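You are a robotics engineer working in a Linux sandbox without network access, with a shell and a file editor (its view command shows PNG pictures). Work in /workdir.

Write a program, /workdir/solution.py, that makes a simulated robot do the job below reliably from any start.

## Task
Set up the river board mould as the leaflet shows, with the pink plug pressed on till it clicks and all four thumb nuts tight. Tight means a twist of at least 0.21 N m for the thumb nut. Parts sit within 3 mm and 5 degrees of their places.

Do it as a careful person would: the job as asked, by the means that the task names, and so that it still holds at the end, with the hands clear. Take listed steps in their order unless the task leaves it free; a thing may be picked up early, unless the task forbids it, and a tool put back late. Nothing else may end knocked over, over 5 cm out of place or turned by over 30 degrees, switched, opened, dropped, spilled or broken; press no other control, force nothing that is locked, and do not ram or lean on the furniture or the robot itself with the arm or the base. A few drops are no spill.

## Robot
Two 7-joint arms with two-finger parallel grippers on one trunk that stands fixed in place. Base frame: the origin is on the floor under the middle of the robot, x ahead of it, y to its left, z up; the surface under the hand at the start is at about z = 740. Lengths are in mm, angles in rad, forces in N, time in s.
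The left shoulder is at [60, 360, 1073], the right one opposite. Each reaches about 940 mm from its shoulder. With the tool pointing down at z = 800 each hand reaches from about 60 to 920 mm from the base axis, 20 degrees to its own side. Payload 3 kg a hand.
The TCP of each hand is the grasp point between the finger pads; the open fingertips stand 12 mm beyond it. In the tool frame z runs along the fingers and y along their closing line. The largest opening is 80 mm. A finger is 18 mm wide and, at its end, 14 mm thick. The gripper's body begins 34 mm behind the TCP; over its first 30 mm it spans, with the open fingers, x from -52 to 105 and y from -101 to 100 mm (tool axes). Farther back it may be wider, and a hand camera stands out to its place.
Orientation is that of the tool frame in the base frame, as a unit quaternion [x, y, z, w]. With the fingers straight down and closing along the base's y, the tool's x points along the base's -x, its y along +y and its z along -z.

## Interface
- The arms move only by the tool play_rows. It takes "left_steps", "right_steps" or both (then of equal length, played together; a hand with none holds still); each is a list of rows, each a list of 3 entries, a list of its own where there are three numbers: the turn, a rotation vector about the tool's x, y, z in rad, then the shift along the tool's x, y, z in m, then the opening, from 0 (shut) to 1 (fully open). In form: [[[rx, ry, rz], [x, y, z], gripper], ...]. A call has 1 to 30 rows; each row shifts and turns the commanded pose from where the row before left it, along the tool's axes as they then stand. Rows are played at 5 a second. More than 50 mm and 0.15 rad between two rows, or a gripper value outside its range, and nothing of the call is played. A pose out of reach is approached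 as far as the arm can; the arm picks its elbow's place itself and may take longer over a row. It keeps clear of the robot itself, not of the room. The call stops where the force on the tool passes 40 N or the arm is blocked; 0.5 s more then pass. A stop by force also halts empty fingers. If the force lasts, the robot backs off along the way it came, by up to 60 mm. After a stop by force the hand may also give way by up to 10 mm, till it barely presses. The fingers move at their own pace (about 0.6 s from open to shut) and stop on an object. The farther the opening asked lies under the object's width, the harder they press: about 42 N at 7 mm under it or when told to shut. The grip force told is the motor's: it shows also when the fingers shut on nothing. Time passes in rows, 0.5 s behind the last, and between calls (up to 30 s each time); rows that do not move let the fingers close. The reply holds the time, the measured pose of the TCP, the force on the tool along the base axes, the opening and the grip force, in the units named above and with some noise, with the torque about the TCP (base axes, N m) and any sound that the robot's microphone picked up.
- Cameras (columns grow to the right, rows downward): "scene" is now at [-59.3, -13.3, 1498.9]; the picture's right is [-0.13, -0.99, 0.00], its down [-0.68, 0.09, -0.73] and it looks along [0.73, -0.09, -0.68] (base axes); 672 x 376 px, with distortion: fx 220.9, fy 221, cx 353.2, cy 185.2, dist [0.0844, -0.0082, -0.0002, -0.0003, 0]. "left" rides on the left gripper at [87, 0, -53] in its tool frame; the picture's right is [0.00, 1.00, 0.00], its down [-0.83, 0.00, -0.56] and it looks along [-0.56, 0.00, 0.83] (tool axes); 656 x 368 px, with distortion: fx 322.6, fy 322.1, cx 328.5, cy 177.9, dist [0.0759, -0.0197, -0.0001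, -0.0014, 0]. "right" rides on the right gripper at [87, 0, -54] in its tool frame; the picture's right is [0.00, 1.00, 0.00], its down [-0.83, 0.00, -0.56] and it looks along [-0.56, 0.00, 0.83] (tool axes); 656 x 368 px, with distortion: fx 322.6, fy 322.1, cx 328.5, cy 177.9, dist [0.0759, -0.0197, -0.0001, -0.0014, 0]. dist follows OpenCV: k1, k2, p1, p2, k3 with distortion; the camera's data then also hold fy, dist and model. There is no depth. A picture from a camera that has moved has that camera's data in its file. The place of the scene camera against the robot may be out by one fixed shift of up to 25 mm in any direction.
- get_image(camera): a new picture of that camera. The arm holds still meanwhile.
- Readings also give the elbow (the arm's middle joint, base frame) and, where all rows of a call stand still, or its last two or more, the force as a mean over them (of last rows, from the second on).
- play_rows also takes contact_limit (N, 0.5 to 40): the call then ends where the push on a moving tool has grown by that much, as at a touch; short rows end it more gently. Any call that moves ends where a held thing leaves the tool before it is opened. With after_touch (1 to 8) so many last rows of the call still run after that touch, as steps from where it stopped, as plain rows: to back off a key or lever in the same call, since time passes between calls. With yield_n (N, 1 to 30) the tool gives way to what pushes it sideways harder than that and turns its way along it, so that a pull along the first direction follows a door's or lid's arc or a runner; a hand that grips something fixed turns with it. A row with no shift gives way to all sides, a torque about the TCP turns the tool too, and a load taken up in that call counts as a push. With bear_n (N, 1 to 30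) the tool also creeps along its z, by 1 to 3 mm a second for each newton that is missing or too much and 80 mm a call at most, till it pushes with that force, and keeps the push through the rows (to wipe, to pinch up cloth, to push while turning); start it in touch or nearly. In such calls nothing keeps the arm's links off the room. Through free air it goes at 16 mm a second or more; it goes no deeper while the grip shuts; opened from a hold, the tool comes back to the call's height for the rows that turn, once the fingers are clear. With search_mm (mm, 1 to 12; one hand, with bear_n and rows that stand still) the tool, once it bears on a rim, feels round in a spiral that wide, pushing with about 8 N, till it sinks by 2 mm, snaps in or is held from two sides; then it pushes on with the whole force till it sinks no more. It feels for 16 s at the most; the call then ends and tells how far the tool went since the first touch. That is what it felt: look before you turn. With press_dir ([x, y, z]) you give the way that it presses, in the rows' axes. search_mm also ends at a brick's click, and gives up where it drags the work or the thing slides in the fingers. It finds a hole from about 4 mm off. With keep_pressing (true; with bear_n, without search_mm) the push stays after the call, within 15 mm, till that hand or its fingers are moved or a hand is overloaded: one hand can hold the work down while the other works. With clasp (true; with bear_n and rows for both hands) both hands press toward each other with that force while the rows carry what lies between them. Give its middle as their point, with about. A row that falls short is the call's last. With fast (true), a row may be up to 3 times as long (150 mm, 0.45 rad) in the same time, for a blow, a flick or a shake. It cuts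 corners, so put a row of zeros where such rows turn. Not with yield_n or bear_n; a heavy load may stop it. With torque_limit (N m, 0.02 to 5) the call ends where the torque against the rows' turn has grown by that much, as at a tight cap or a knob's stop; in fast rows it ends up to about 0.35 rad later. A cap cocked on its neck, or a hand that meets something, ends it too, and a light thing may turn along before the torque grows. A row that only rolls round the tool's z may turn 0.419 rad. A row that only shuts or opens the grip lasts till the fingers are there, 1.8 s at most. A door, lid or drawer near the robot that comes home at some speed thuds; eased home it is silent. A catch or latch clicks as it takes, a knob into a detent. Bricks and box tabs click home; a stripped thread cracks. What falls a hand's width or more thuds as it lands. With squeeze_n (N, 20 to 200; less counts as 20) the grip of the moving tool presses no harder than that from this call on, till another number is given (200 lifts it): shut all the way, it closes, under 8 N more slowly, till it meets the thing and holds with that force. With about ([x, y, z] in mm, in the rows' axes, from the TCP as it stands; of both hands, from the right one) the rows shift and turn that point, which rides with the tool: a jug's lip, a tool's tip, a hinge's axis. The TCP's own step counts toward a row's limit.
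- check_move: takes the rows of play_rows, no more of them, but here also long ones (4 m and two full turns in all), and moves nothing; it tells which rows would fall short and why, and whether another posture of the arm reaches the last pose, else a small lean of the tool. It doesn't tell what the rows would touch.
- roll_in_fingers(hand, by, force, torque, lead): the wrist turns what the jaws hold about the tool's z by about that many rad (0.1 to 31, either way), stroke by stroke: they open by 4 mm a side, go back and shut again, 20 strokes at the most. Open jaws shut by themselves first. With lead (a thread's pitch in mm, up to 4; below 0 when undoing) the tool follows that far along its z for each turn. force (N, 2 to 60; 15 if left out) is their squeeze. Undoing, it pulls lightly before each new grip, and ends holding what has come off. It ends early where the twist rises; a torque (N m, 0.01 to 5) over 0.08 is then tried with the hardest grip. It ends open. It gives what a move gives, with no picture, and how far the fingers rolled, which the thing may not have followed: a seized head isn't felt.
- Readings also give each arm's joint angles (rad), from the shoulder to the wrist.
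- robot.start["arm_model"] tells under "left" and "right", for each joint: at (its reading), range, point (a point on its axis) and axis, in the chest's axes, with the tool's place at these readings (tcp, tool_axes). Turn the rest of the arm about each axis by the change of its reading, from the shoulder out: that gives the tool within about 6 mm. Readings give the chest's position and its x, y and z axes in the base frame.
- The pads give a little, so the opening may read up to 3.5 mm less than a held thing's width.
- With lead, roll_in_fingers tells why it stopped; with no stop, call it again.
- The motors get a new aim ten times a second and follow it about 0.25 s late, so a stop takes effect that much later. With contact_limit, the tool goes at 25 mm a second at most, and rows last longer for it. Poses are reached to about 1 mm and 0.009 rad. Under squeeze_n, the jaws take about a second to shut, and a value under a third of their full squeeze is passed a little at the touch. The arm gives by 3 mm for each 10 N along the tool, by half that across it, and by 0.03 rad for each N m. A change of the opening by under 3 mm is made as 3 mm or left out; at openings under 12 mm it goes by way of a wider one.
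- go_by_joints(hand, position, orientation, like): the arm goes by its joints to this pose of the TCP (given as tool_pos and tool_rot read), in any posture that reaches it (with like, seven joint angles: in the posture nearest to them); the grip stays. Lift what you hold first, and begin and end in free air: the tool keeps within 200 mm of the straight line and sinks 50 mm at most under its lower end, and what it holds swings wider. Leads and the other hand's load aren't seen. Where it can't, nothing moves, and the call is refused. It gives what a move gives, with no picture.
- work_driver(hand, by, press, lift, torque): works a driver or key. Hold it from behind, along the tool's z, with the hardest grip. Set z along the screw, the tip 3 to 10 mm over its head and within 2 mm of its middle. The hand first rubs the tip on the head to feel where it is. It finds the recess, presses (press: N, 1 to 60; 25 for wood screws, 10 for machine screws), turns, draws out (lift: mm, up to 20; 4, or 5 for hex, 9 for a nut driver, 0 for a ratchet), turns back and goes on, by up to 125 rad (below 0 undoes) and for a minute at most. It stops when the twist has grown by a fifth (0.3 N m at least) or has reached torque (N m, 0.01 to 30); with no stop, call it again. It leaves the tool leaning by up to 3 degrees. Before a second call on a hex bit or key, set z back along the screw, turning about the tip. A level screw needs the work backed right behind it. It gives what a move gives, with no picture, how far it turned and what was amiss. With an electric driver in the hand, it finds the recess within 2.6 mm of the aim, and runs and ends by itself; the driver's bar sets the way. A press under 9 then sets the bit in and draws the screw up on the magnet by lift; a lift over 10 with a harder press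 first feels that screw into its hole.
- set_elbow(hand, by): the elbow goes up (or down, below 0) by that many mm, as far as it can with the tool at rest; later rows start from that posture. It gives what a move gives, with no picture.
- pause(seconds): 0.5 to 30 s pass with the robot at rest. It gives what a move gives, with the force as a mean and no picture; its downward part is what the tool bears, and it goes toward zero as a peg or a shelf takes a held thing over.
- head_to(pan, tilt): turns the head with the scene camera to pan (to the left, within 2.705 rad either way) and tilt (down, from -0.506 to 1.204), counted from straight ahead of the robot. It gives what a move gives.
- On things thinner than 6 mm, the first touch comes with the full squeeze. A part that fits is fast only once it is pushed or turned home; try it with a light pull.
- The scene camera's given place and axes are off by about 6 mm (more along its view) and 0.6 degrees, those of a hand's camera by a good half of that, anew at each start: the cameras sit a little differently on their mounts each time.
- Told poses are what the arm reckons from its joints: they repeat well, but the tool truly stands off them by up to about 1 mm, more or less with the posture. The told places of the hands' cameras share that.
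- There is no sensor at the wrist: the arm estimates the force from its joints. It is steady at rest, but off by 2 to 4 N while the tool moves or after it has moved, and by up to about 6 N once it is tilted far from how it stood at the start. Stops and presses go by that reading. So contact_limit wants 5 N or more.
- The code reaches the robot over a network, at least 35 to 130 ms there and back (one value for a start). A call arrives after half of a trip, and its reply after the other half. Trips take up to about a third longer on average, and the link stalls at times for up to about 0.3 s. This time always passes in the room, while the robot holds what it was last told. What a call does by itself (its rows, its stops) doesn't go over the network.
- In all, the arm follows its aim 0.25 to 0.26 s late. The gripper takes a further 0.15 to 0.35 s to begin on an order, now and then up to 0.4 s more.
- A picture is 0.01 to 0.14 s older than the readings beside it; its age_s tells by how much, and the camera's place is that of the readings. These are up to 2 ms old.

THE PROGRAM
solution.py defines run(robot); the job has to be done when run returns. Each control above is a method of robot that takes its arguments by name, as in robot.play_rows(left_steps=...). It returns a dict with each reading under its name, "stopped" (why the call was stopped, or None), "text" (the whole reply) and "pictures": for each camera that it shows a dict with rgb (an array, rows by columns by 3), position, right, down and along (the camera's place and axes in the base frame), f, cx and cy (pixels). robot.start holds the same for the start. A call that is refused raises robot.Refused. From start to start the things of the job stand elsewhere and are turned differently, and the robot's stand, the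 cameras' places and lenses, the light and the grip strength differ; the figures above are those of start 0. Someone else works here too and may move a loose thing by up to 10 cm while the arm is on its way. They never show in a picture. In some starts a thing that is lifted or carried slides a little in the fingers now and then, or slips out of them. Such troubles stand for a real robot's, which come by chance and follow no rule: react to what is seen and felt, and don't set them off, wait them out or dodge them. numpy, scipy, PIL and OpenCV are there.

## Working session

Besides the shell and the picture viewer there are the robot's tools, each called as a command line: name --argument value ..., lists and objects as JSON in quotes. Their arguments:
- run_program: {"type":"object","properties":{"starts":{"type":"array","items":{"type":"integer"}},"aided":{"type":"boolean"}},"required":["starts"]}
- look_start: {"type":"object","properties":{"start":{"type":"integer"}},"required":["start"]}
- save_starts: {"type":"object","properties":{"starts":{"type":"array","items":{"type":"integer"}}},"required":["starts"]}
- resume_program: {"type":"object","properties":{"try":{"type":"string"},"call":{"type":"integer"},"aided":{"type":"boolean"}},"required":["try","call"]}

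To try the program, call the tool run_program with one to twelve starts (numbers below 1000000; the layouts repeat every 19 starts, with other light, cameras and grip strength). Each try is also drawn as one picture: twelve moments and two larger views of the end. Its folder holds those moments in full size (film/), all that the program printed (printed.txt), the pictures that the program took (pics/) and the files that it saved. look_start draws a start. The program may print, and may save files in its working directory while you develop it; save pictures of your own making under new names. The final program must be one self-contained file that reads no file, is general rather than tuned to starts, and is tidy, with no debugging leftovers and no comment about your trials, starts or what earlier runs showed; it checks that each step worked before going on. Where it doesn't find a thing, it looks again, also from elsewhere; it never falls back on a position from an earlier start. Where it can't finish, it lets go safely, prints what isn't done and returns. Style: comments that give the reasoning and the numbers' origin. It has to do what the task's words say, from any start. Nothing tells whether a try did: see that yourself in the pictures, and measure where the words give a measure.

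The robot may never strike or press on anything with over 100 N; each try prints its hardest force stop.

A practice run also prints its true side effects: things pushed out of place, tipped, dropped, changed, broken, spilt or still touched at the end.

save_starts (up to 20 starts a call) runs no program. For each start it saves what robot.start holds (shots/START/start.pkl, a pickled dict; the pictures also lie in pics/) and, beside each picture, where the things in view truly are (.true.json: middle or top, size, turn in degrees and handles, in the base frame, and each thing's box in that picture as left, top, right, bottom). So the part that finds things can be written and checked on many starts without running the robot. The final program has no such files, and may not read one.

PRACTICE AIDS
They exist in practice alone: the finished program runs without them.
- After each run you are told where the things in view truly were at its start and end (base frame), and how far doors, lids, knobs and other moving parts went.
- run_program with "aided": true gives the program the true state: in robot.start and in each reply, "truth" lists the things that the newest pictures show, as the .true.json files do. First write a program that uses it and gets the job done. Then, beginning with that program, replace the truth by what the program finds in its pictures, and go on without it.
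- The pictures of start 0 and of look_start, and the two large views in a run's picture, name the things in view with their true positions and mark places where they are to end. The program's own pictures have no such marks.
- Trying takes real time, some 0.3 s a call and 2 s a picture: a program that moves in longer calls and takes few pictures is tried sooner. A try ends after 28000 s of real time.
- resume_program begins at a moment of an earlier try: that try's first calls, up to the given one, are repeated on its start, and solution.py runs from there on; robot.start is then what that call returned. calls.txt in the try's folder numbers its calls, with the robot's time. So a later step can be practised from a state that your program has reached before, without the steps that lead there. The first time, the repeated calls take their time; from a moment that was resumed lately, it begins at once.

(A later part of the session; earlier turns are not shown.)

run_program --starts '[9,10,11,13]' --aided true

```text
start 9: the program ran to its end; ended at 2050 s after 688 calls; force stops 0; side effects: none; picture: runs/025_start9/film.png
truly, at the start (base frame, mm): mould base middle [719.0, -124.0, 792.0], turned -90.0 degrees; long wall middle [765.0, 62.0, 770.0], turned 180.0 degrees; end wall middle [836.0, 190.0, 770.0], turned -90.0 degrees; walnut slab middle [741.0, 125.0, 762.0], turned 0.0 degrees; press block middle [686.0, 191.0, 760.0], turned -90.0 degrees; clamp bar middle [812.0, 245.0, 765.0], turned -90.0 degrees; long wall middle [763.0, -310.0, 770.0], turned 0.0 degrees; end wall middle [832.0, -440.0, 770.0], turned -90.0 degrees; maple slab middle [737.0, -373.0, 762.0], turned 180.0 degrees; press block middle [682.0, -439.0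, 760.0], turned -90.0 degrees; clamp bar middle [806.0, -495.0, 765.0], turned -90.0 degrees; thick washer middle [777.0, 304.0, 761.0], turned -90.0 degrees; thick washer middle [842.0, 303.0, 761.0], turned -90.0 degrees; thick washer middle [771.0, -552.0, 761.0], turned -90.0 degrees; thick washer middle [836.0, -553.0, 761.0], turned -90.0 degrees; thumb nut middle [684.0, 248.0, 760.0], turned 0.0 degrees
truly, at the end (base frame, mm): mould base middle [716.0, -124.0, 792.0], turned -91.0 degrees; long wall middle [649.0, -123.0, 790.0], turned -91.0 degrees; end wall middle [719.0, -8.0, 790.0], turned -92.0 degrees; walnut slab middle [682.0, -124.0, 782.0], turned -91.0 degrees; press block middle [718.0, -70.0, 800.0], turned -91.0 degrees; clamp bar middle [715.0, -179.0, 813.0], turned -91.0 degrees; long wall middle [784.0, -126.0, 790.0], turned 89.0 degrees; end wall middle [716.0, -240.0, 790.0], turned -91.0 degrees; maple slab middle [751.0, -125.0, 782.0], turned 89.0 degrees; press block middle [716.0, -179.0, 800.0], turned -91.0 degrees; clamp bar middle [717.0, -70.0, 813.0], turned -91.0 degrees; thick washer middle [650.0, -68.0, 819.0], turned -83.0 degrees; thick washer middle [648.0, -177.0, 819.0], turned -137.0 degrees; thick washer middle [782.0, -180.0, 819.0], turned -55.0 degrees; thick washer middle [784.0, -71.0, 819.0], turned -60.0 degrees; thumb nut middle [784.0, -70.0, 829.0], turned -171.0 degrees
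The mould is set up.

start 10: the program ran to its end; ended at 1321 s after 620 calls; force stops 1, the hardest at 40 N; side effects: none; picture: runs/025_start10/film.png
truly, at the start (base frame, mm): mould base middle [692.0, -154.0, 792.0], turned -92.0 degrees; long wall middle [743.0, 30.0, 770.0], turned 178.0 degrees; end wall middle [818.0, 157.0, 770.0], turned -92.0 degrees; walnut slab middle [720.0, 93.0, 762.0], turned -2.0 degrees; press block middle [668.0, 162.0, 760.0], turned -92.0 degrees; clamp bar middle [794.0, 212.0, 765.0], turned -92.0 degrees; long wall middle [731.0, -342.0, 770.0], turned -2.0 degrees; end wall middle [797.0, -473.0, 770.0], turned -92.0 degrees; maple slab middle [704.0, -404.0, 762.0], turned 178.0 degrees; press block middle [647.0, -468.0, 760.0], turned -92.0 degrees; clamp bar middle [770.0, -527.0, 765.0], turned -92.0 degrees; thick washer middle [761.0, 272.0, 761.0], turned -92.0 degrees; thick washer middle [826.0, 269.0, 761.0], turned -92.0 degrees; thick washer middle [733.0, -584.0, 761.0], turned -92.0 degrees; thick washer middle [798.0, -586.0, 761.0], turned -92.0 degrees; thumb nut middle [666.0, 219.0, 760.0], turned -2.0 degrees
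truly, at the end (base frame, mm): mould base middle [692.0, -154.0, 792.0], turned -92.0 degrees; long wall middle [626.0, -151.0, 790.0], turned -92.0 degrees; end wall middle [696.0, -38.0, 790.0], turned -92.0 degrees; walnut slab middle [658.0, -154.0, 782.0], turned -92.0 degrees; press block middle [694.0, -99.0, 800.0], turned -92.0 degrees; clamp bar middle [690.0, -209.0, 813.0], turned -92.0 degrees; long wall middle [760.0, -156.0, 790.0], turned 88.0 degrees; end wall middle [689.0, -270.0, 790.0], turned -92.0 degrees; maple slab middle [727.0, -156.0, 782.0], turned 88.0 degrees; press block middle [691.0, -209.0, 800.0], turned -92.0 degrees; clamp bar middle [693.0, -99.0, 813.0], turned -92.0 degrees; thick washer middle [627.0, -97.0, 819.0], turned -122.0 degrees; thick washer middle [624.0, -207.0, 819.0], turned -137.0 degrees; thick washer middle [761.0, -101.0, 819.0], turned -10.0 degrees; thick washer middle [839.0, -582.0, 753.0], turned -79.0 degrees; thumb nut middle [666.0, 219.0, 760.0], turned -2.0 degrees
Not done: the fingers missed the washer

start 11: the program ran to its end; ended at 2206 s after 726 calls; force stops 0; side effects: none; picture: runs/025_start11/film.png
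truly, at the start (base frame, mm): mould base middle [716.0, -136.0, 792.0], turned -94.0 degrees; long wall middle [773.0, 46.0, 770.0], turned 176.0 degrees; end wall middle [851.0, 170.0, 770.0], turned -94.0 degrees; walnut slab middle [752.0, 110.0, 762.0], turned -4.0 degrees; press block middle [702.0, 180.0, 760.0], turned -94.0 degrees; clamp bar middle [830.0, 227.0, 765.0], turned -94.0 degrees; long wall middle [749.0, -325.0, 770.0], turned -4.0 degrees; end wall middle [810.0, -458.0, 770.0], turned -94.0 degrees; maple slab middle [720.0, -387.0, 762.0], turned 176.0 degrees; press block middle [660.0, -449.0, 760.0], turned -94.0 degrees; clamp bar middle [782.0, -512.0, 765.0], turned -94.0 degrees; thick washer middle [799.0, 287.0, 761.0], turned -94.0 degrees; thick washer middle [864.0, 283.0, 761.0], turned -94.0 degrees; thick washer middle [743.0, -567.0, 761.0], turned -94.0 degrees; thick washer middle [808.0, -571.0, 761.0], turned -94.0 degrees; thumb nut middle [703.0, 237.0, 760.0], turned -4.0 degrees
truly, at the end (base frame, mm): mould base middle [715.0, -136.0, 792.0], turned -94.0 degrees; long wall middle [648.0, -132.0, 790.0], turned -93.0 degrees; end wall middle [722.0, -20.0, 790.0], turned -94.0 degrees; walnut slab middle [680.0, -135.0, 782.0], turned -93.0 degrees; press block middle [718.0, -82.0, 800.0], turned -94.0 degrees; clamp bar middle [718.0, -81.0, 813.0], turned -94.0 degrees; long wall middle [782.0, -140.0, 790.0], turned 87.0 degrees; end wall middle [709.0, -251.0, 790.0], turned -94.0 degrees; maple slab middle [749.0, -139.0, 782.0], turned 86.0 degrees; press block middle [711.0, -190.0, 800.0], turned -94.0 degrees; clamp bar middle [711.0, -190.0, 813.0], turned 86.0 degrees; thick washer middle [778.0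, -195.0, 819.0], turned -133.0 degrees; thick washer middle [644.0, -186.0, 819.0], turned -139.0 degrees; thick washer middle [651.0, -77.0, 819.0], turned -42.0 degrees; thick washer middle [784.0, -86.0, 819.0], turned -40.0 degrees; thumb nut middle [785.0, -86.0, 829.0], turned -94.0 degrees
The mould is set up.

start 13: the program ran to its end; ended at 577 s after 207 calls; force stops 1, the hardest at 40 N; side effects: none; picture: runs/025_start13/film.png
truly, at the start (base frame, mm): mould base middle [709.0, -176.0, 792.0], turned -91.0 degrees; long wall middle [759.0, 9.0, 770.0], turned 179.0 degrees; end wall middle [832.0, 136.0, 770.0], turned -91.0 degrees; walnut slab middle [736.0, 72.0, 762.0], turned -1.0 degrees; press block middle [682.0, 140.0, 760.0], turned -91.0 degrees; clamp bar middle [809.0, 192.0, 765.0], turned -91.0 degrees; long wall middle [750.0, -363.0, 770.0], turned -1.0 degrees; end wall middle [817.0, -494.0, 770.0], turned -91.0 degrees; maple slab middle [723.0, -426.0, 762.0], turned 179.0 degrees; press block middle [667.0, -490.0, 760.0], turned -91.0 degrees; clamp bar middle [790.0, -548.0, 765.0], turned -91.0 degrees; thick washer middle [775.0, 251.0, 761.0], turned -91.0 degrees; thick washer middle [840.0, 249.0, 761.0], turned -91.0 degrees; thick washer middle [754.0, -605.0, 761.0], turned -91.0 degrees; thick washer middle [819.0, -607.0, 761.0], turned -91.0 degrees; thumb nut middle [681.0, 197.0, 760.0], turned -1.0 degrees
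truly, at the end (base frame, mm): mould base middle [710.0, -176.0, 792.0], turned -91.0 degrees; long wall middle [759.0, 9.0, 770.0], turned 179.0 degrees; end wall middle [832.0, 136.0, 770.0], turned -91.0 degrees; walnut slab middle [675.0, -176.0, 782.0], turned -91.0 degrees; press block middle [682.0, 140.0, 760.0], turned -91.0 degrees; clamp bar middle [809.0, 192.0, 765.0], turned -91.0 degrees; long wall middle [744.0, -397.0, 770.0], turned -2.0 degrees; end wall middle [817.0, -494.0, 770.0], turned -91.0 degrees; maple slab middle [738.0, -233.0, 782.0], turned 108.0 degrees; press block middle [667.0, -490.0, 760.0], turned -91.0 degrees; clamp bar middle [790.0, -548.0, 765.0], turned -91.0 degrees; thick washer middle [754.0, -605.0, 761.0], turned -91.0 degrees; thick washer middle [857.0, -604.0, 753.0], turned -107.0 degrees; thumb nut middle [681.0, 197.0, 760.0], turned -1.0 degrees; thumb nut middle [705.0, 255.0, 760.0], turned -1.0 degrees; thumb nut middle [662.0, -547.0, 760.0], turned -1.0 degrees
Not done: no hand can take hold of the maple slab
```

```bash
cd /workdir; for s in 9 10 11 13; do echo "== $s"; grep "^# \(DROP \|TROUBLE\|==== S\|==== D\|stock\)" runs/025_start$s/log.txt | grep -v DROPPED | cut -c3-130 | sed 's/  */ /g; s/\[ *[0-9].*\] {/{/; s/} .*/}/; s/\.[0-9]*//g' | tr '\n' ';'; echo; done
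```

```text
== 9
stock 217s {};==== DRAG walnut slab [ 19 249 0 0 -0 -0] [ 47 232 -0 -0 -0 -0 ] left [-0 -0 ;stock 32s {};==== DRAG walnut slab [ 46 233 0 -0 -0 0] [ 46 253 0 -0 -0 0] left [-0 -0 ;stock 31s {};TROUBLE take the part slipped out of the left hand;stock 19s {};TROUBLE fit_part the part slipped out of the left hand;stock 23s {};DROP clamp bar 9 16;stock 26s {};==== DRAG clamp bar [ 23 176 -0 -0 -0 0] [ 22 236 -0 -0 -0 0] left [-0 -0 -0;stock 32s {};DROP washer 10 14;stock 17s {};DROP thumb nut 9 17;stock 15s {};==== STAGE thumb nut ();
== 10
stock 216s {};==== DRAG walnut slab [ 20 249 0 0 -0 -0] [-17 232 -0 0 -0 0 ] left [-1 0 ;==== DRAG maple slab [ 20 -249 0 -0 -0 -0] [ 32 -232 -0 -0 -0 0 ] right [;stock 17s {};TROUBLE take the part slipped out of the right hand;stock 16s {};TROUBLE take the part slipped out of the left hand;stock 17s {};TROUBLE fit_part the part slipped out of the left hand;stock 23s {};DROP clamp bar 11 16;stock 75s {};DROP washer 9 18;stock 22s {};TROUBLE take the fingers missed the washer;stock 15s {};TROUBLE take the fingers missed the washer;stock 15s {};TROUBLE take the washer is not where it was;stock 16s {};TROUBLE take the fingers missed the washer;stock 16s {};TROUBLE take the fingers missed the washer;
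== 11
stock 218s {};==== DRAG walnut slab [ 20 249 0 -0 -0 -0] [ 21 228 0 0 -0 -0 ] left [-3 0 ;==== DRAG maple slab [ 20 -249 0 -0 -0 -0] [ 27 -232 0 0 -0 -0 ] right [;stock 18s {};DROP clamp bar 10 16;stock 27s {};==== DRAG clamp bar [ 16 -161 0 0 0 -0] [ 20 -237 0 0 0 -0] right [8;stock 25s {};==== DRAG clamp bar [ 20 -210 0 0 0 177] [ 22 -238 0 0 0 177] right [-;stock 26s {};==== DRAG clamp bar [ 23 -223 1 0 0 176] [ 24 -235 1 0 0 176] right [-;stock 29s {};DROP washer 14 16;stock 56s {};DROP thumb nut 14 17;stock 55s {};==== STAGE thumb nut ();
== 13
stock 215s {};==== DRAG walnut slab [ 19 249 0 0 -0 -0] [ 33 232 0 -0 0 0 ] left [-1 -0 ;==== DRAG maple slab [ 20 -249 0 -0 0 -0] [ 32 -270 0 -0 -0 0 ] right [;stock 43s {};==== DRAG walnut slab [ 33 233 0 -0 0 0] [ 32 253 0 -0 0 0] left [-1 -0 ;stock 35s {};TROUBLE fit_part the part slipped out of the right hand;stock 113s {};==== STAGE long wall ();TROUBLE make_room no hand can take hold of the maple slab;stock 16s {};TROUBLE make_room no hand can take hold of the maple slab;
```

```bash
cd /workdir; ls; ls src dev; wc -l src/*; cat dev/build.sh
```

```text
__pycache__
dev
pics
runs
shots
solution.py
src
start0
dev:
above.py
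b1.py
b2.py
b3.py
b4.py
b5.py
ba.pkl
ba.py
build.sh
cal0.pkl
cal0.py
cal1.pkl
cal12.pkl
cal15.pkl
cal2.pkl
cal3.pkl
cal4.pkl
cal6.pkl
cal8.pkl
dg.sh
dims.py
drop.py
e1.py
e2.py
e3.py
e4.py
e5.py
f1.py
f2.py
f3.py
geo.py
k22_1.pkl
k22_3.pkl
last.py
lib0.py
log.py
m1.png
m2.png
mc.py
mc2.py
mont.py
mv.py
o1.txt
o2.txt
off.py
rect.py
rect2.py
sh.py
shapes0.py
show.py
src_017
src_018
st.py
stats.pkl
sub.py
t1.py
t10.py
t2.py
t3.py
t4.py
t5.py
t6.py
t7.py
t8.py
t9.py
tab.py
tab.txt
v.png
v2.png
vis0.py
x1.py
x2.py
x3.py
x4.py
x5.py
x6.py
x7.py
z.py
z2.py

src:
00_head.py
10_geometry.py
20_parts.py
30_vision.py
35_search.py
40_arm.py
50_plan.py
60_bench.py
70_job.py
   14 src/00_head.py
  186 src/10_geometry.py
  153 src/20_parts.py
  263 src/30_vision.py
  105 src/35_search.py
  187 src/40_arm.py
  106 src/50_plan.py
  189 src/60_bench.py
  411 src/70_job.py
 1614 total
#!/bin/bash
# concatenates src/*.py (and an optional experiment file) into solution.py
cd /workdir
python3 - "$@" <<'P'
import glob,sys
parts=[open(f).read().strip('\n') for f in sorted(glob.glob('src/*.py'))+sys.argv[1:]]
open('solution.py','w').write('\n\n\n'.join(parts)+'\n')
P
python3 -m py_compile solution.py && wc -l solution.py
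(cd /tmp && python3 -c "import runpy; runpy.run_path('/workdir/solution.py')['run']" && echo imports ok); python3 -m pyflakes solution.py 2>/dev/null | head
```

```bash
cd /workdir; cat src/00_head* src/10_geometry* src/20_parts*
```

```text
"""Sets up the river board mould as its leaflet shows."""

import collections
import contextlib
import copy
import functools
import itertools

import cv2
import numpy as np
from numpy.linalg import inv as inverse, norm
from scipy.optimize import linear_sum_assignment
from scipy.spatial.transform import Rotation

# ---------------------------------------------------------------- geometry
# Poses are 4 x 4 matrices; lengths are in mm and angles in rad.

DEG = np.pi / 180
UP = np.array([0.0, 0.0, 1.0])
FAR = 35.0                                  # distances between bodies are told up to this


def pose(rotation=np.eye(3), position=(0, 0, 0)):
    result = np.eye(4)
    result[:3, :3], result[:3, 3] = rotation, position
    return result


def shift(x, y, z):
    return pose(position=(x, y, z))


def turn(x, y, z):
    """The pose that turns by a rotation vector."""
    return pose(cv2.Rodrigues(np.array([x, y, z], float))[0])


def level(x, y, z, yaw=0.0):
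    return shift(x, y, z) @ turn(0, 0, yaw)


def from_twist(twist):
    return shift(*twist[:3]) @ turn(*twist[3:])


def to_twist(frame):
    return np.r_[frame[:3, 3], Rotation.from_matrix(frame[:3, :3]).as_rotvec()]


def carry(frame, points):
    return np.asarray(points) @ frame[:3, :3].T + frame[:3, 3]


def yaw_of(frame):
    return np.arctan2(frame[1, 0] - frame[0, 1], frame[0, 0] + frame[1, 1])


def lean_of(frame):
    return np.arccos(np.clip(frame[2, 2], -1, 1))


def wrap(angle, period=2 * np.pi):
    return (angle + period / 2) % period - period / 2


def dot(a, b):
    return np.sum(a * b, axis=-1)


def unit(vectors):
    return vectors / np.maximum(norm(vectors, axis=-1, keepdims=True), 1e-9)


def rectangle(x0, x1, y0, y1):
    return np.array([[x0, y0], [x1, y0], [x1, y1], [x0, y1]], float)


def circle(x, y, radius, count):
    angles = np.arange(count) * 2 * np.pi / count
    return np.c_[x + radius * np.cos(angles), y + radius * np.sin(angles)]


def along(a, b, step):
    """Points about a step apart between a and b, none at the corners themselves."""
    count = max(1, round(norm(b - a) / step))
    return a + np.outer((np.arange(count) + 0.5) / count, b - a)


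class Shape:
    """A rigid body: the edges that a camera sees of it, and convex solids that fill it."""

    def __init__(self):
        # An edge sample: its place and direction, the normals of its two faces, the ways
        # across these faces, and how far the picture may differ from the model there.
        self.edges = np.zeros((0, 7, 3))
        self.rods = []                      # cylinders, whose outline depends on the view
        self.solids = []                    # (normals, offsets): inside, normals . p < offsets
        self.bounds, self.radius = None, 0  # the box (in that form) and the ball round them all
        self.skin = np.zeros((0, 3))        # points round their sides and in their middles

    def add_edge(self, points, direction, normals, ways, slack=0.0):
        rest = np.array([direction, *normals, *ways, [slack, 0, 0]], float)
        rows = [np.vstack([point, rest]) for point in points]
        self.edges = np.concatenate([self.edges, rows])

    def outline(self, polygon, z0, z1, step=3.0, bottom=True):
        """The edges of an upright prism; the polygon runs anticlockwise."""
        ring = np.c_[polygon, np.zeros(len(polygon))]
        sides = np.roll(ring, -1, axis=0) - ring
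        outward = unit(np.cross(sides, UP))
        rise, width = UP * (z1 - z0), np.ptp(polygon, axis=0).min()
        for i, (start, side, out) in enumerate(zip(ring, sides, outward)):
            points = along(start, start + side, step)
            self.add_edge(points + UP * z1, unit(side), (UP, out), (-out * width, -rise))
            if bottom:                      # the shadow under a thing blurs its lower edge
                self.add_edge(points + UP * z0, unit(side), (-UP, out), (-out * width, rise), 0.5)
            if np.cross(unit(sides[i - 1]), unit(side))[2] > 0.7:
                self.add_edge(along(start + UP * z0, start + UP * z1, step), UP,
                              (outward[i - 1], out), (-sides[i - 1], side))
        return self

    def fill(self, polygon, z0, z1, upper=None):
        """A convex solid that hides things and takes up room; it tapers to an upper polygon."""
        low, high = (np.c_[ring, np.full(len(ring), z)] for ring, z in
                     ((polygon, z0), (polygon if upper is None else upper, z1)))
        outward = unit(np.cross(np.roll(low, -1, axis=0) - low, high - low))
        self.solids.append((np.vstack([outward, UP, -UP]), np.r_[dot(outward, low), z1, -z0]))
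        for ring in np.linspace(low, high, 2 + int((z1 - z0) / 6)):
            rim = [along(a, b, 6) for a, b in zip(ring, np.roll(ring, -1, axis=0))]
            self.skin = np.vstack([self.skin, ring, *rim])
        self.skin = np.vstack([self.skin, (low + high).mean(axis=0) / 2])
        axes = np.vstack([np.eye(3), -np.eye(3)])
        self.bounds = axes, (self.skin @ axes.T).max(axis=0)
        self.radius = norm(self.skin, axis=1).max()
        return self

    def box(self, length, width, z0, z1, bottom=True):
        polygon = rectangle(-length / 2, length / 2, -width / 2, width / 2)
        return self.outline(polygon, z0, z1, bottom=bottom).fill(polygon, z0, z1)

    def rod(self, x, y, radius, z0, z1, top=True, bottom=True, slack=0.0):
        count, rise = max(12, int(3.5 * radius)), UP * (z1 - z0)
        for out in np.c_[circle(0, 0, 1, count), np.zeros(count)]:
            point, direction, across = out * radius + [x, y, 0], np.cross(UP, out), -out * radius
            if top:
                self.add_edge([point + UP * z1], direction, (UP, out), (across, -rise), slack)
            if bottom:
                self.add_edge([point + UP * z0], direction, (-UP, out), (across, rise), 0.5)
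        self.rods.append((x, y, radius, z0, z1, slack))
        return self.fill(circle(x, y, radius, 12), z0, z1)

    def far_rim(self, x, y, radius, z, slack):
        """Of the end of a rod that is rounded or chamfered only the far side shows as an edge."""
        for out in np.c_[circle(0, 0, 1, 24), np.zeros(24)]:
            self.add_edge([out * radius + [x, y, z]], np.cross(UP, out), (-out, -out),
                          (-2 * radius * out, -2 * radius * out), slack)
        return self

    def hole(self, x, y, radius, z):
        for out in np.c_[circle(0, 0, 1, 16), np.zeros(16)]:
            self.add_edge([out * radius + [x, y, z]], np.cross(out, UP), (UP, UP),
                          (2 * radius * out, -2 * radius * out))
        return self

    def seen_from(self, eye):
        """The edge samples that face an eye (given in the body's own frame)."""
        sight = unit(eye - self.edges[:, 0])
        facing = dot(self.edges[:, 2:4], sight[:, None])
        samples = [self.edges[facing.max(axis=1) > 0.03]]
        for x, y, radius, z0, z1, slack in self.rods:
            distance = np.hypot(eye[0] - x, eye[1] - y)
            for side in (-1, 1) if distance > 1.5 * radius else ():
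                angle = np.arctan2(eye[1] - y, eye[0] - x) + side * np.arccos(radius / distance)
                out = np.array([np.cos(angle), np.sin(angle), 0])
                foot, toward = out * radius + [x, y, 0], side * np.cross(out, UP)
                rest = [UP, toward, -toward, -2 * radius * out, -2 * radius * out, [slack, 0, 0]]
                samples.append([[point, *rest] for point in
                                along(foot + UP * (z0 + 0.5), foot + UP * (z1 - 0.5), 2.0)])
        return np.concatenate(samples)

    def hides(self, eye, points, margin):
        """Which points lie behind the body, grown by a margin, as seen from the eye."""
        def crossed(rays, normals, offsets):
            rate, room = rays @ normals.T, offsets + margin - normals @ eye
            cut = room / np.where(abs(rate) < 1e-9, 1e-9, rate)
            enter = np.where(rate < -1e-9, cut, 0).max(axis=1)
            return enter < np.minimum(np.where(rate > -1e-9, cut, 1).min(axis=1), 1)

        hidden = crossed(points - eye, *self.bounds)
        if hidden.any():
            rays = points[hidden] - eye
            hidden[hidden] = np.any([crossed(rays, *solid) for solid in self.solids], axis=0)
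        return hidden

    def distance(self, points):
        """About how far the nearest of the points is from the body; below 0 inside it."""
        normals, offsets = self.bounds
        points = points[(points @ normals.T - offsets).max(axis=1) < FAR]
        return min([FAR] + [(points @ normals.T - offsets).max(axis=1).min()
                            for normals, offsets in self.solids if len(points)])
# ---------------------------------------------------------------- the kit
# Sizes were measured in close pictures of the parts. A part's frame lies in the middle of its
# underside, with x along it. The mould's frame lies under the middle of its base, on the mat:
# x runs from the side marked FRONT to the back, y to the left.

PLATE, WALL_TOP, BAR_TOP, STUD_TOP = 20.0, 56.0, 66.0, 81.0     # heights over the mat
STUDS = [(x, y) for y in (55, -55) for x in (-67, 67)]
PIN = (0, -90)
PAD = 9.0                                   # half a finger's width
TIP = 12.0                                  # the fingertips stand this far beyond the TCP
# The slabs' widths, every 6 mm along them.
MAPLE_WIDTHS = [37.9, 37.4, 36.4, 35.2, 33.6, 31.9, 30.4, 29.5, 29.0, 29.4, 30.1, 31.4, 32.8,
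                34.0, 35.0, 35.6, 36.0, 36.1, 36.1, 36.4, 37.0, 37.9, 39.0, 40.3, 41.4, 42.2,
                42.4, 41.9, 40.9, 39.4, 37.7, 36.1, 34.7, 33.6, 33.2, 33.0, 33.0]
WALNUT_WIDTHS = [33.2, 32.4, 31.7, 31.4, 31.6, 31.8, 31.9, 31.9, 31.7, 31.3, 30.8, 30.3, 30.3,
                 30.7, 31.7, 33.1, 34.8, 36.7, 38.6, 39.9, 40.7, 40.8, 40.5, 39.9, 39.1, 38.4,
                 38.1, 38.0, 38.2, 38.2, 38.2, 37.9, 37.1, 35.9, 34.2, 32.5, 31.0]


def base_shape():
    """A plate on low feet. Of a stud's chamfered end only the far rim shows as a sharp edge."""
    shape = Shape().box(160, 280, 3.3, PLATE)
    for x, y in STUDS:
        shape.rod(x, y, 3, PLATE, STUD_TOP - 1, top=False, bottom=False)
        shape.far_rim(x, y, 3, STUD_TOP - 0.9, 0.15)
    return shape.rod(*PIN, 4, PLATE, PLATE + 9, top=False, bottom=False)


def long_wall_shape():
    """Its two grooves face +y."""
    near, far = 109.2, 122.8
    half = [(140, -10), (140, 10), (far, 10), (far, 4), (near, 4), (near, 10)]
    shape = Shape().outline(np.array(half + [(-x, y) for x, y in half[::-1]]), 0, 36)
    for x0, x1, y1 in (-140, 140, 4), (-140, -far, 10), (-near, near, 10), (far, 140, 10):
        shape.fill(rectangle(x0, x1, -10, y1), 0, 36)
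    return shape.hole(-55, 0, 3.75, 36).hole(55, 0, 3.75, 36)


def slab_shape(widths, side):
    """Its wavy edge faces +y (side 1) or -y (side -1)."""
    x, half = np.linspace(-108, 108, len(widths)), max(widths) / 2
    wave = np.c_[x, side * (np.array(widths) - half)]
    polygon = np.vstack([[(-108, -side * half), (108, -side * half)], wave[::-1]])
    shape = Shape().outline(polygon[::side], 0, 20)
    for i in range(0, len(x) - 1, 3):
        piece = np.array([(x[i], -side * half), (x[i + 3], -side * half), wave[i + 3], wave[i]])
        shape.fill(piece[::side], 0, 20)
    return shape


def end_wall_shape():
    """Its edges are rounded, which makes it look a little smaller and blurs them."""
    shape = Shape().outline(rectangle(-61.8, 61.8, -5.85, 5.85), 0.2, 35.8)
    shape.edges[:, 6, 0] = 0.3
    return shape.fill(rectangle(-62, 62, -6, 6), 0, 36)


def press_block_shape():
    """A bridge on two feet."""
    shape = Shape().outline(rectangle(-53, 53, -12, 12), 0, 16, bottom=False)
    for x0, x1, z0 in (-53, 53, 6), (-53, -29, 0), (29, 53, 0):
        shape.fill(rectangle(x0, x1, -12, 12), z0, 16)
    return shape


def plug_shape(squeezed):
    """Its top is rounded, so only the far rim shows. It is rubber, and narrower in a grip."""
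    shape = Shape().rod(0, 0, 8.6 if squeezed else 9, 0, 39.6, top=False, slack=0.5 if squeezed else 0.2)
    return shape.far_rim(0, 0, 8.9, 39.6, 0.2)


def nut_shape():
    """A knurled wheel on a narrow boss."""
    shape = Shape().rod(0, 0, 13.7, 5, 16, slack=0.25).hole(0, 0, 3.1, 16)
    return shape.fill(circle(0, 0, 7, 12), 0, 5)


def finger_shape(gap, blur=0.0):
    """Both fingers in the tool frame: they thicken from 14 mm at the tips to 26 mm at the roots."""
    shape = Shape()
    for side in (-1, 1):
        root, tip = (rectangle(-half - blur, half + blur,
                               *sorted(side * (gap / 2 + y) for y in (-blur, thickness + blur)))
                     for half, thickness in ((PAD + 1.5, 28), (PAD, 14.5)))
        shape.fill(root, -34, TIP + blur, tip)
    return shape


@functools.lru_cache(maxsize=None)
def hand_shape(gap):
    """The fingers, the gripper's body, the block on its one side and the camera with its strut."""
    shape = finger_shape(gap)
    for x0, x1, half, z in ((-21, 21, 101, -34), (-52, 0, 17, -46), (72, 106, 17, -44),
                            (0, 75, 17, -60)):
        shape.fill(rectangle(x0, x1, -half, half), -85, z)
    return shape


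class Kind:
    """A kind of part.

    The period is the turn after which it looks the same (0: any turn). The hue is log(red / green)
    and log(blue / green) in pictures, give or take the cast. The tips are the heights on it down
    to which the fingertips may reach, the best one first.
    """

    def __init__(self, name, shape, period, hue=(0, 0), tips=(), cast=0.12):
        self.name, self.shape, self.period, self.tips = name, shape, period, tips
        self.hue, self.hue_spread = hue, cast + 0.25 * np.abs(hue)
        self.size = np.ptp(shape.skin, axis=0)
        self.turns = [turn(0, 0, yaw) for yaw in np.arange(0, 2 * np.pi - 1e-6, period or 15 * DEG)]


class Thing:
    def __init__(self, kind, frame):
        self.kind, self.shape, self.pose = kind, kind.shape, frame

    def moved(self, motion):
        return Thing(self.kind, motion @ self.pose)

    def distance(self, shape, frame):
        """About how far it is from another body; below 0 where the two overlap."""
        between = inverse(self.pose) @ frame
        if norm(between[:3, 3]) > self.shape.radius + shape.radius + FAR:
            return FAR
        return min(self.shape.distance(carry(between, shape.skin)),
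                   shape.distance(carry(inverse(between), self.shape.skin)))


@contextlib.contextmanager
def supposed(thing, frame):
    """Lets a thing lie elsewhere for a while, in thought."""
    actual, thing.pose = thing.pose, frame
    yield
    thing.pose = actual


GREY, BLUE = (0.0, -0.03), (-0.56, 0.37)
WHITE = (225, 222, 215)                     # the base in a picture without a cast
BASE = Kind("mould base", base_shape(), 2 * np.pi, GREY, cast=0.3)    # sought before that is known
PLUG = Kind("plug", plug_shape(False), 0, (0.4, 0.15), (20, 25))
SQUEEZED_PLUG = Kind("plug", plug_shape(True), 0)
WALNUT = Kind("walnut slab", slab_shape(WALNUT_WIDTHS, 1), 2 * np.pi, (0.27, -0.17), (7, 9))
MAPLE = Kind("maple slab", slab_shape(MAPLE_WIDTHS, -1), 2 * np.pi, (0.18, -0.34), (7, 9))
LONG_WALL = Kind("long wall", long_wall_shape(), 2 * np.pi, BLUE, (23, 25.5))
END_WALL = Kind("end wall", end_wall_shape(), np.pi, BLUE, (23, 25.5))
BLOCK = Kind("press block", press_block_shape(), np.pi, (0.2, -1.4), (4, 6))
BAR = Kind("clamp bar", Shape().box(164, 24, 0, 10).hole(-67, 0, 4, 10).hole(67, 0, 4, 10),
           np.pi, GREY, (2, 4))
WASHER = Kind("washer", Shape().rod(0, 0, 9, 0, 3).hole(0, 0, 3.3, 3), 0, (0.08, -0.13), (-3, 0.4))
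NUT = Kind("thumb nut", nut_shape(), 0, GREY, (4, 6))
STICK = Kind("stick", Shape().box(36, 8, 0, 8), np.pi, (0.25, -0.4))
FENCE = Kind("fence", Shape().fill(rectangle(0, 20, -600, 600), 0, 200), 0)
```

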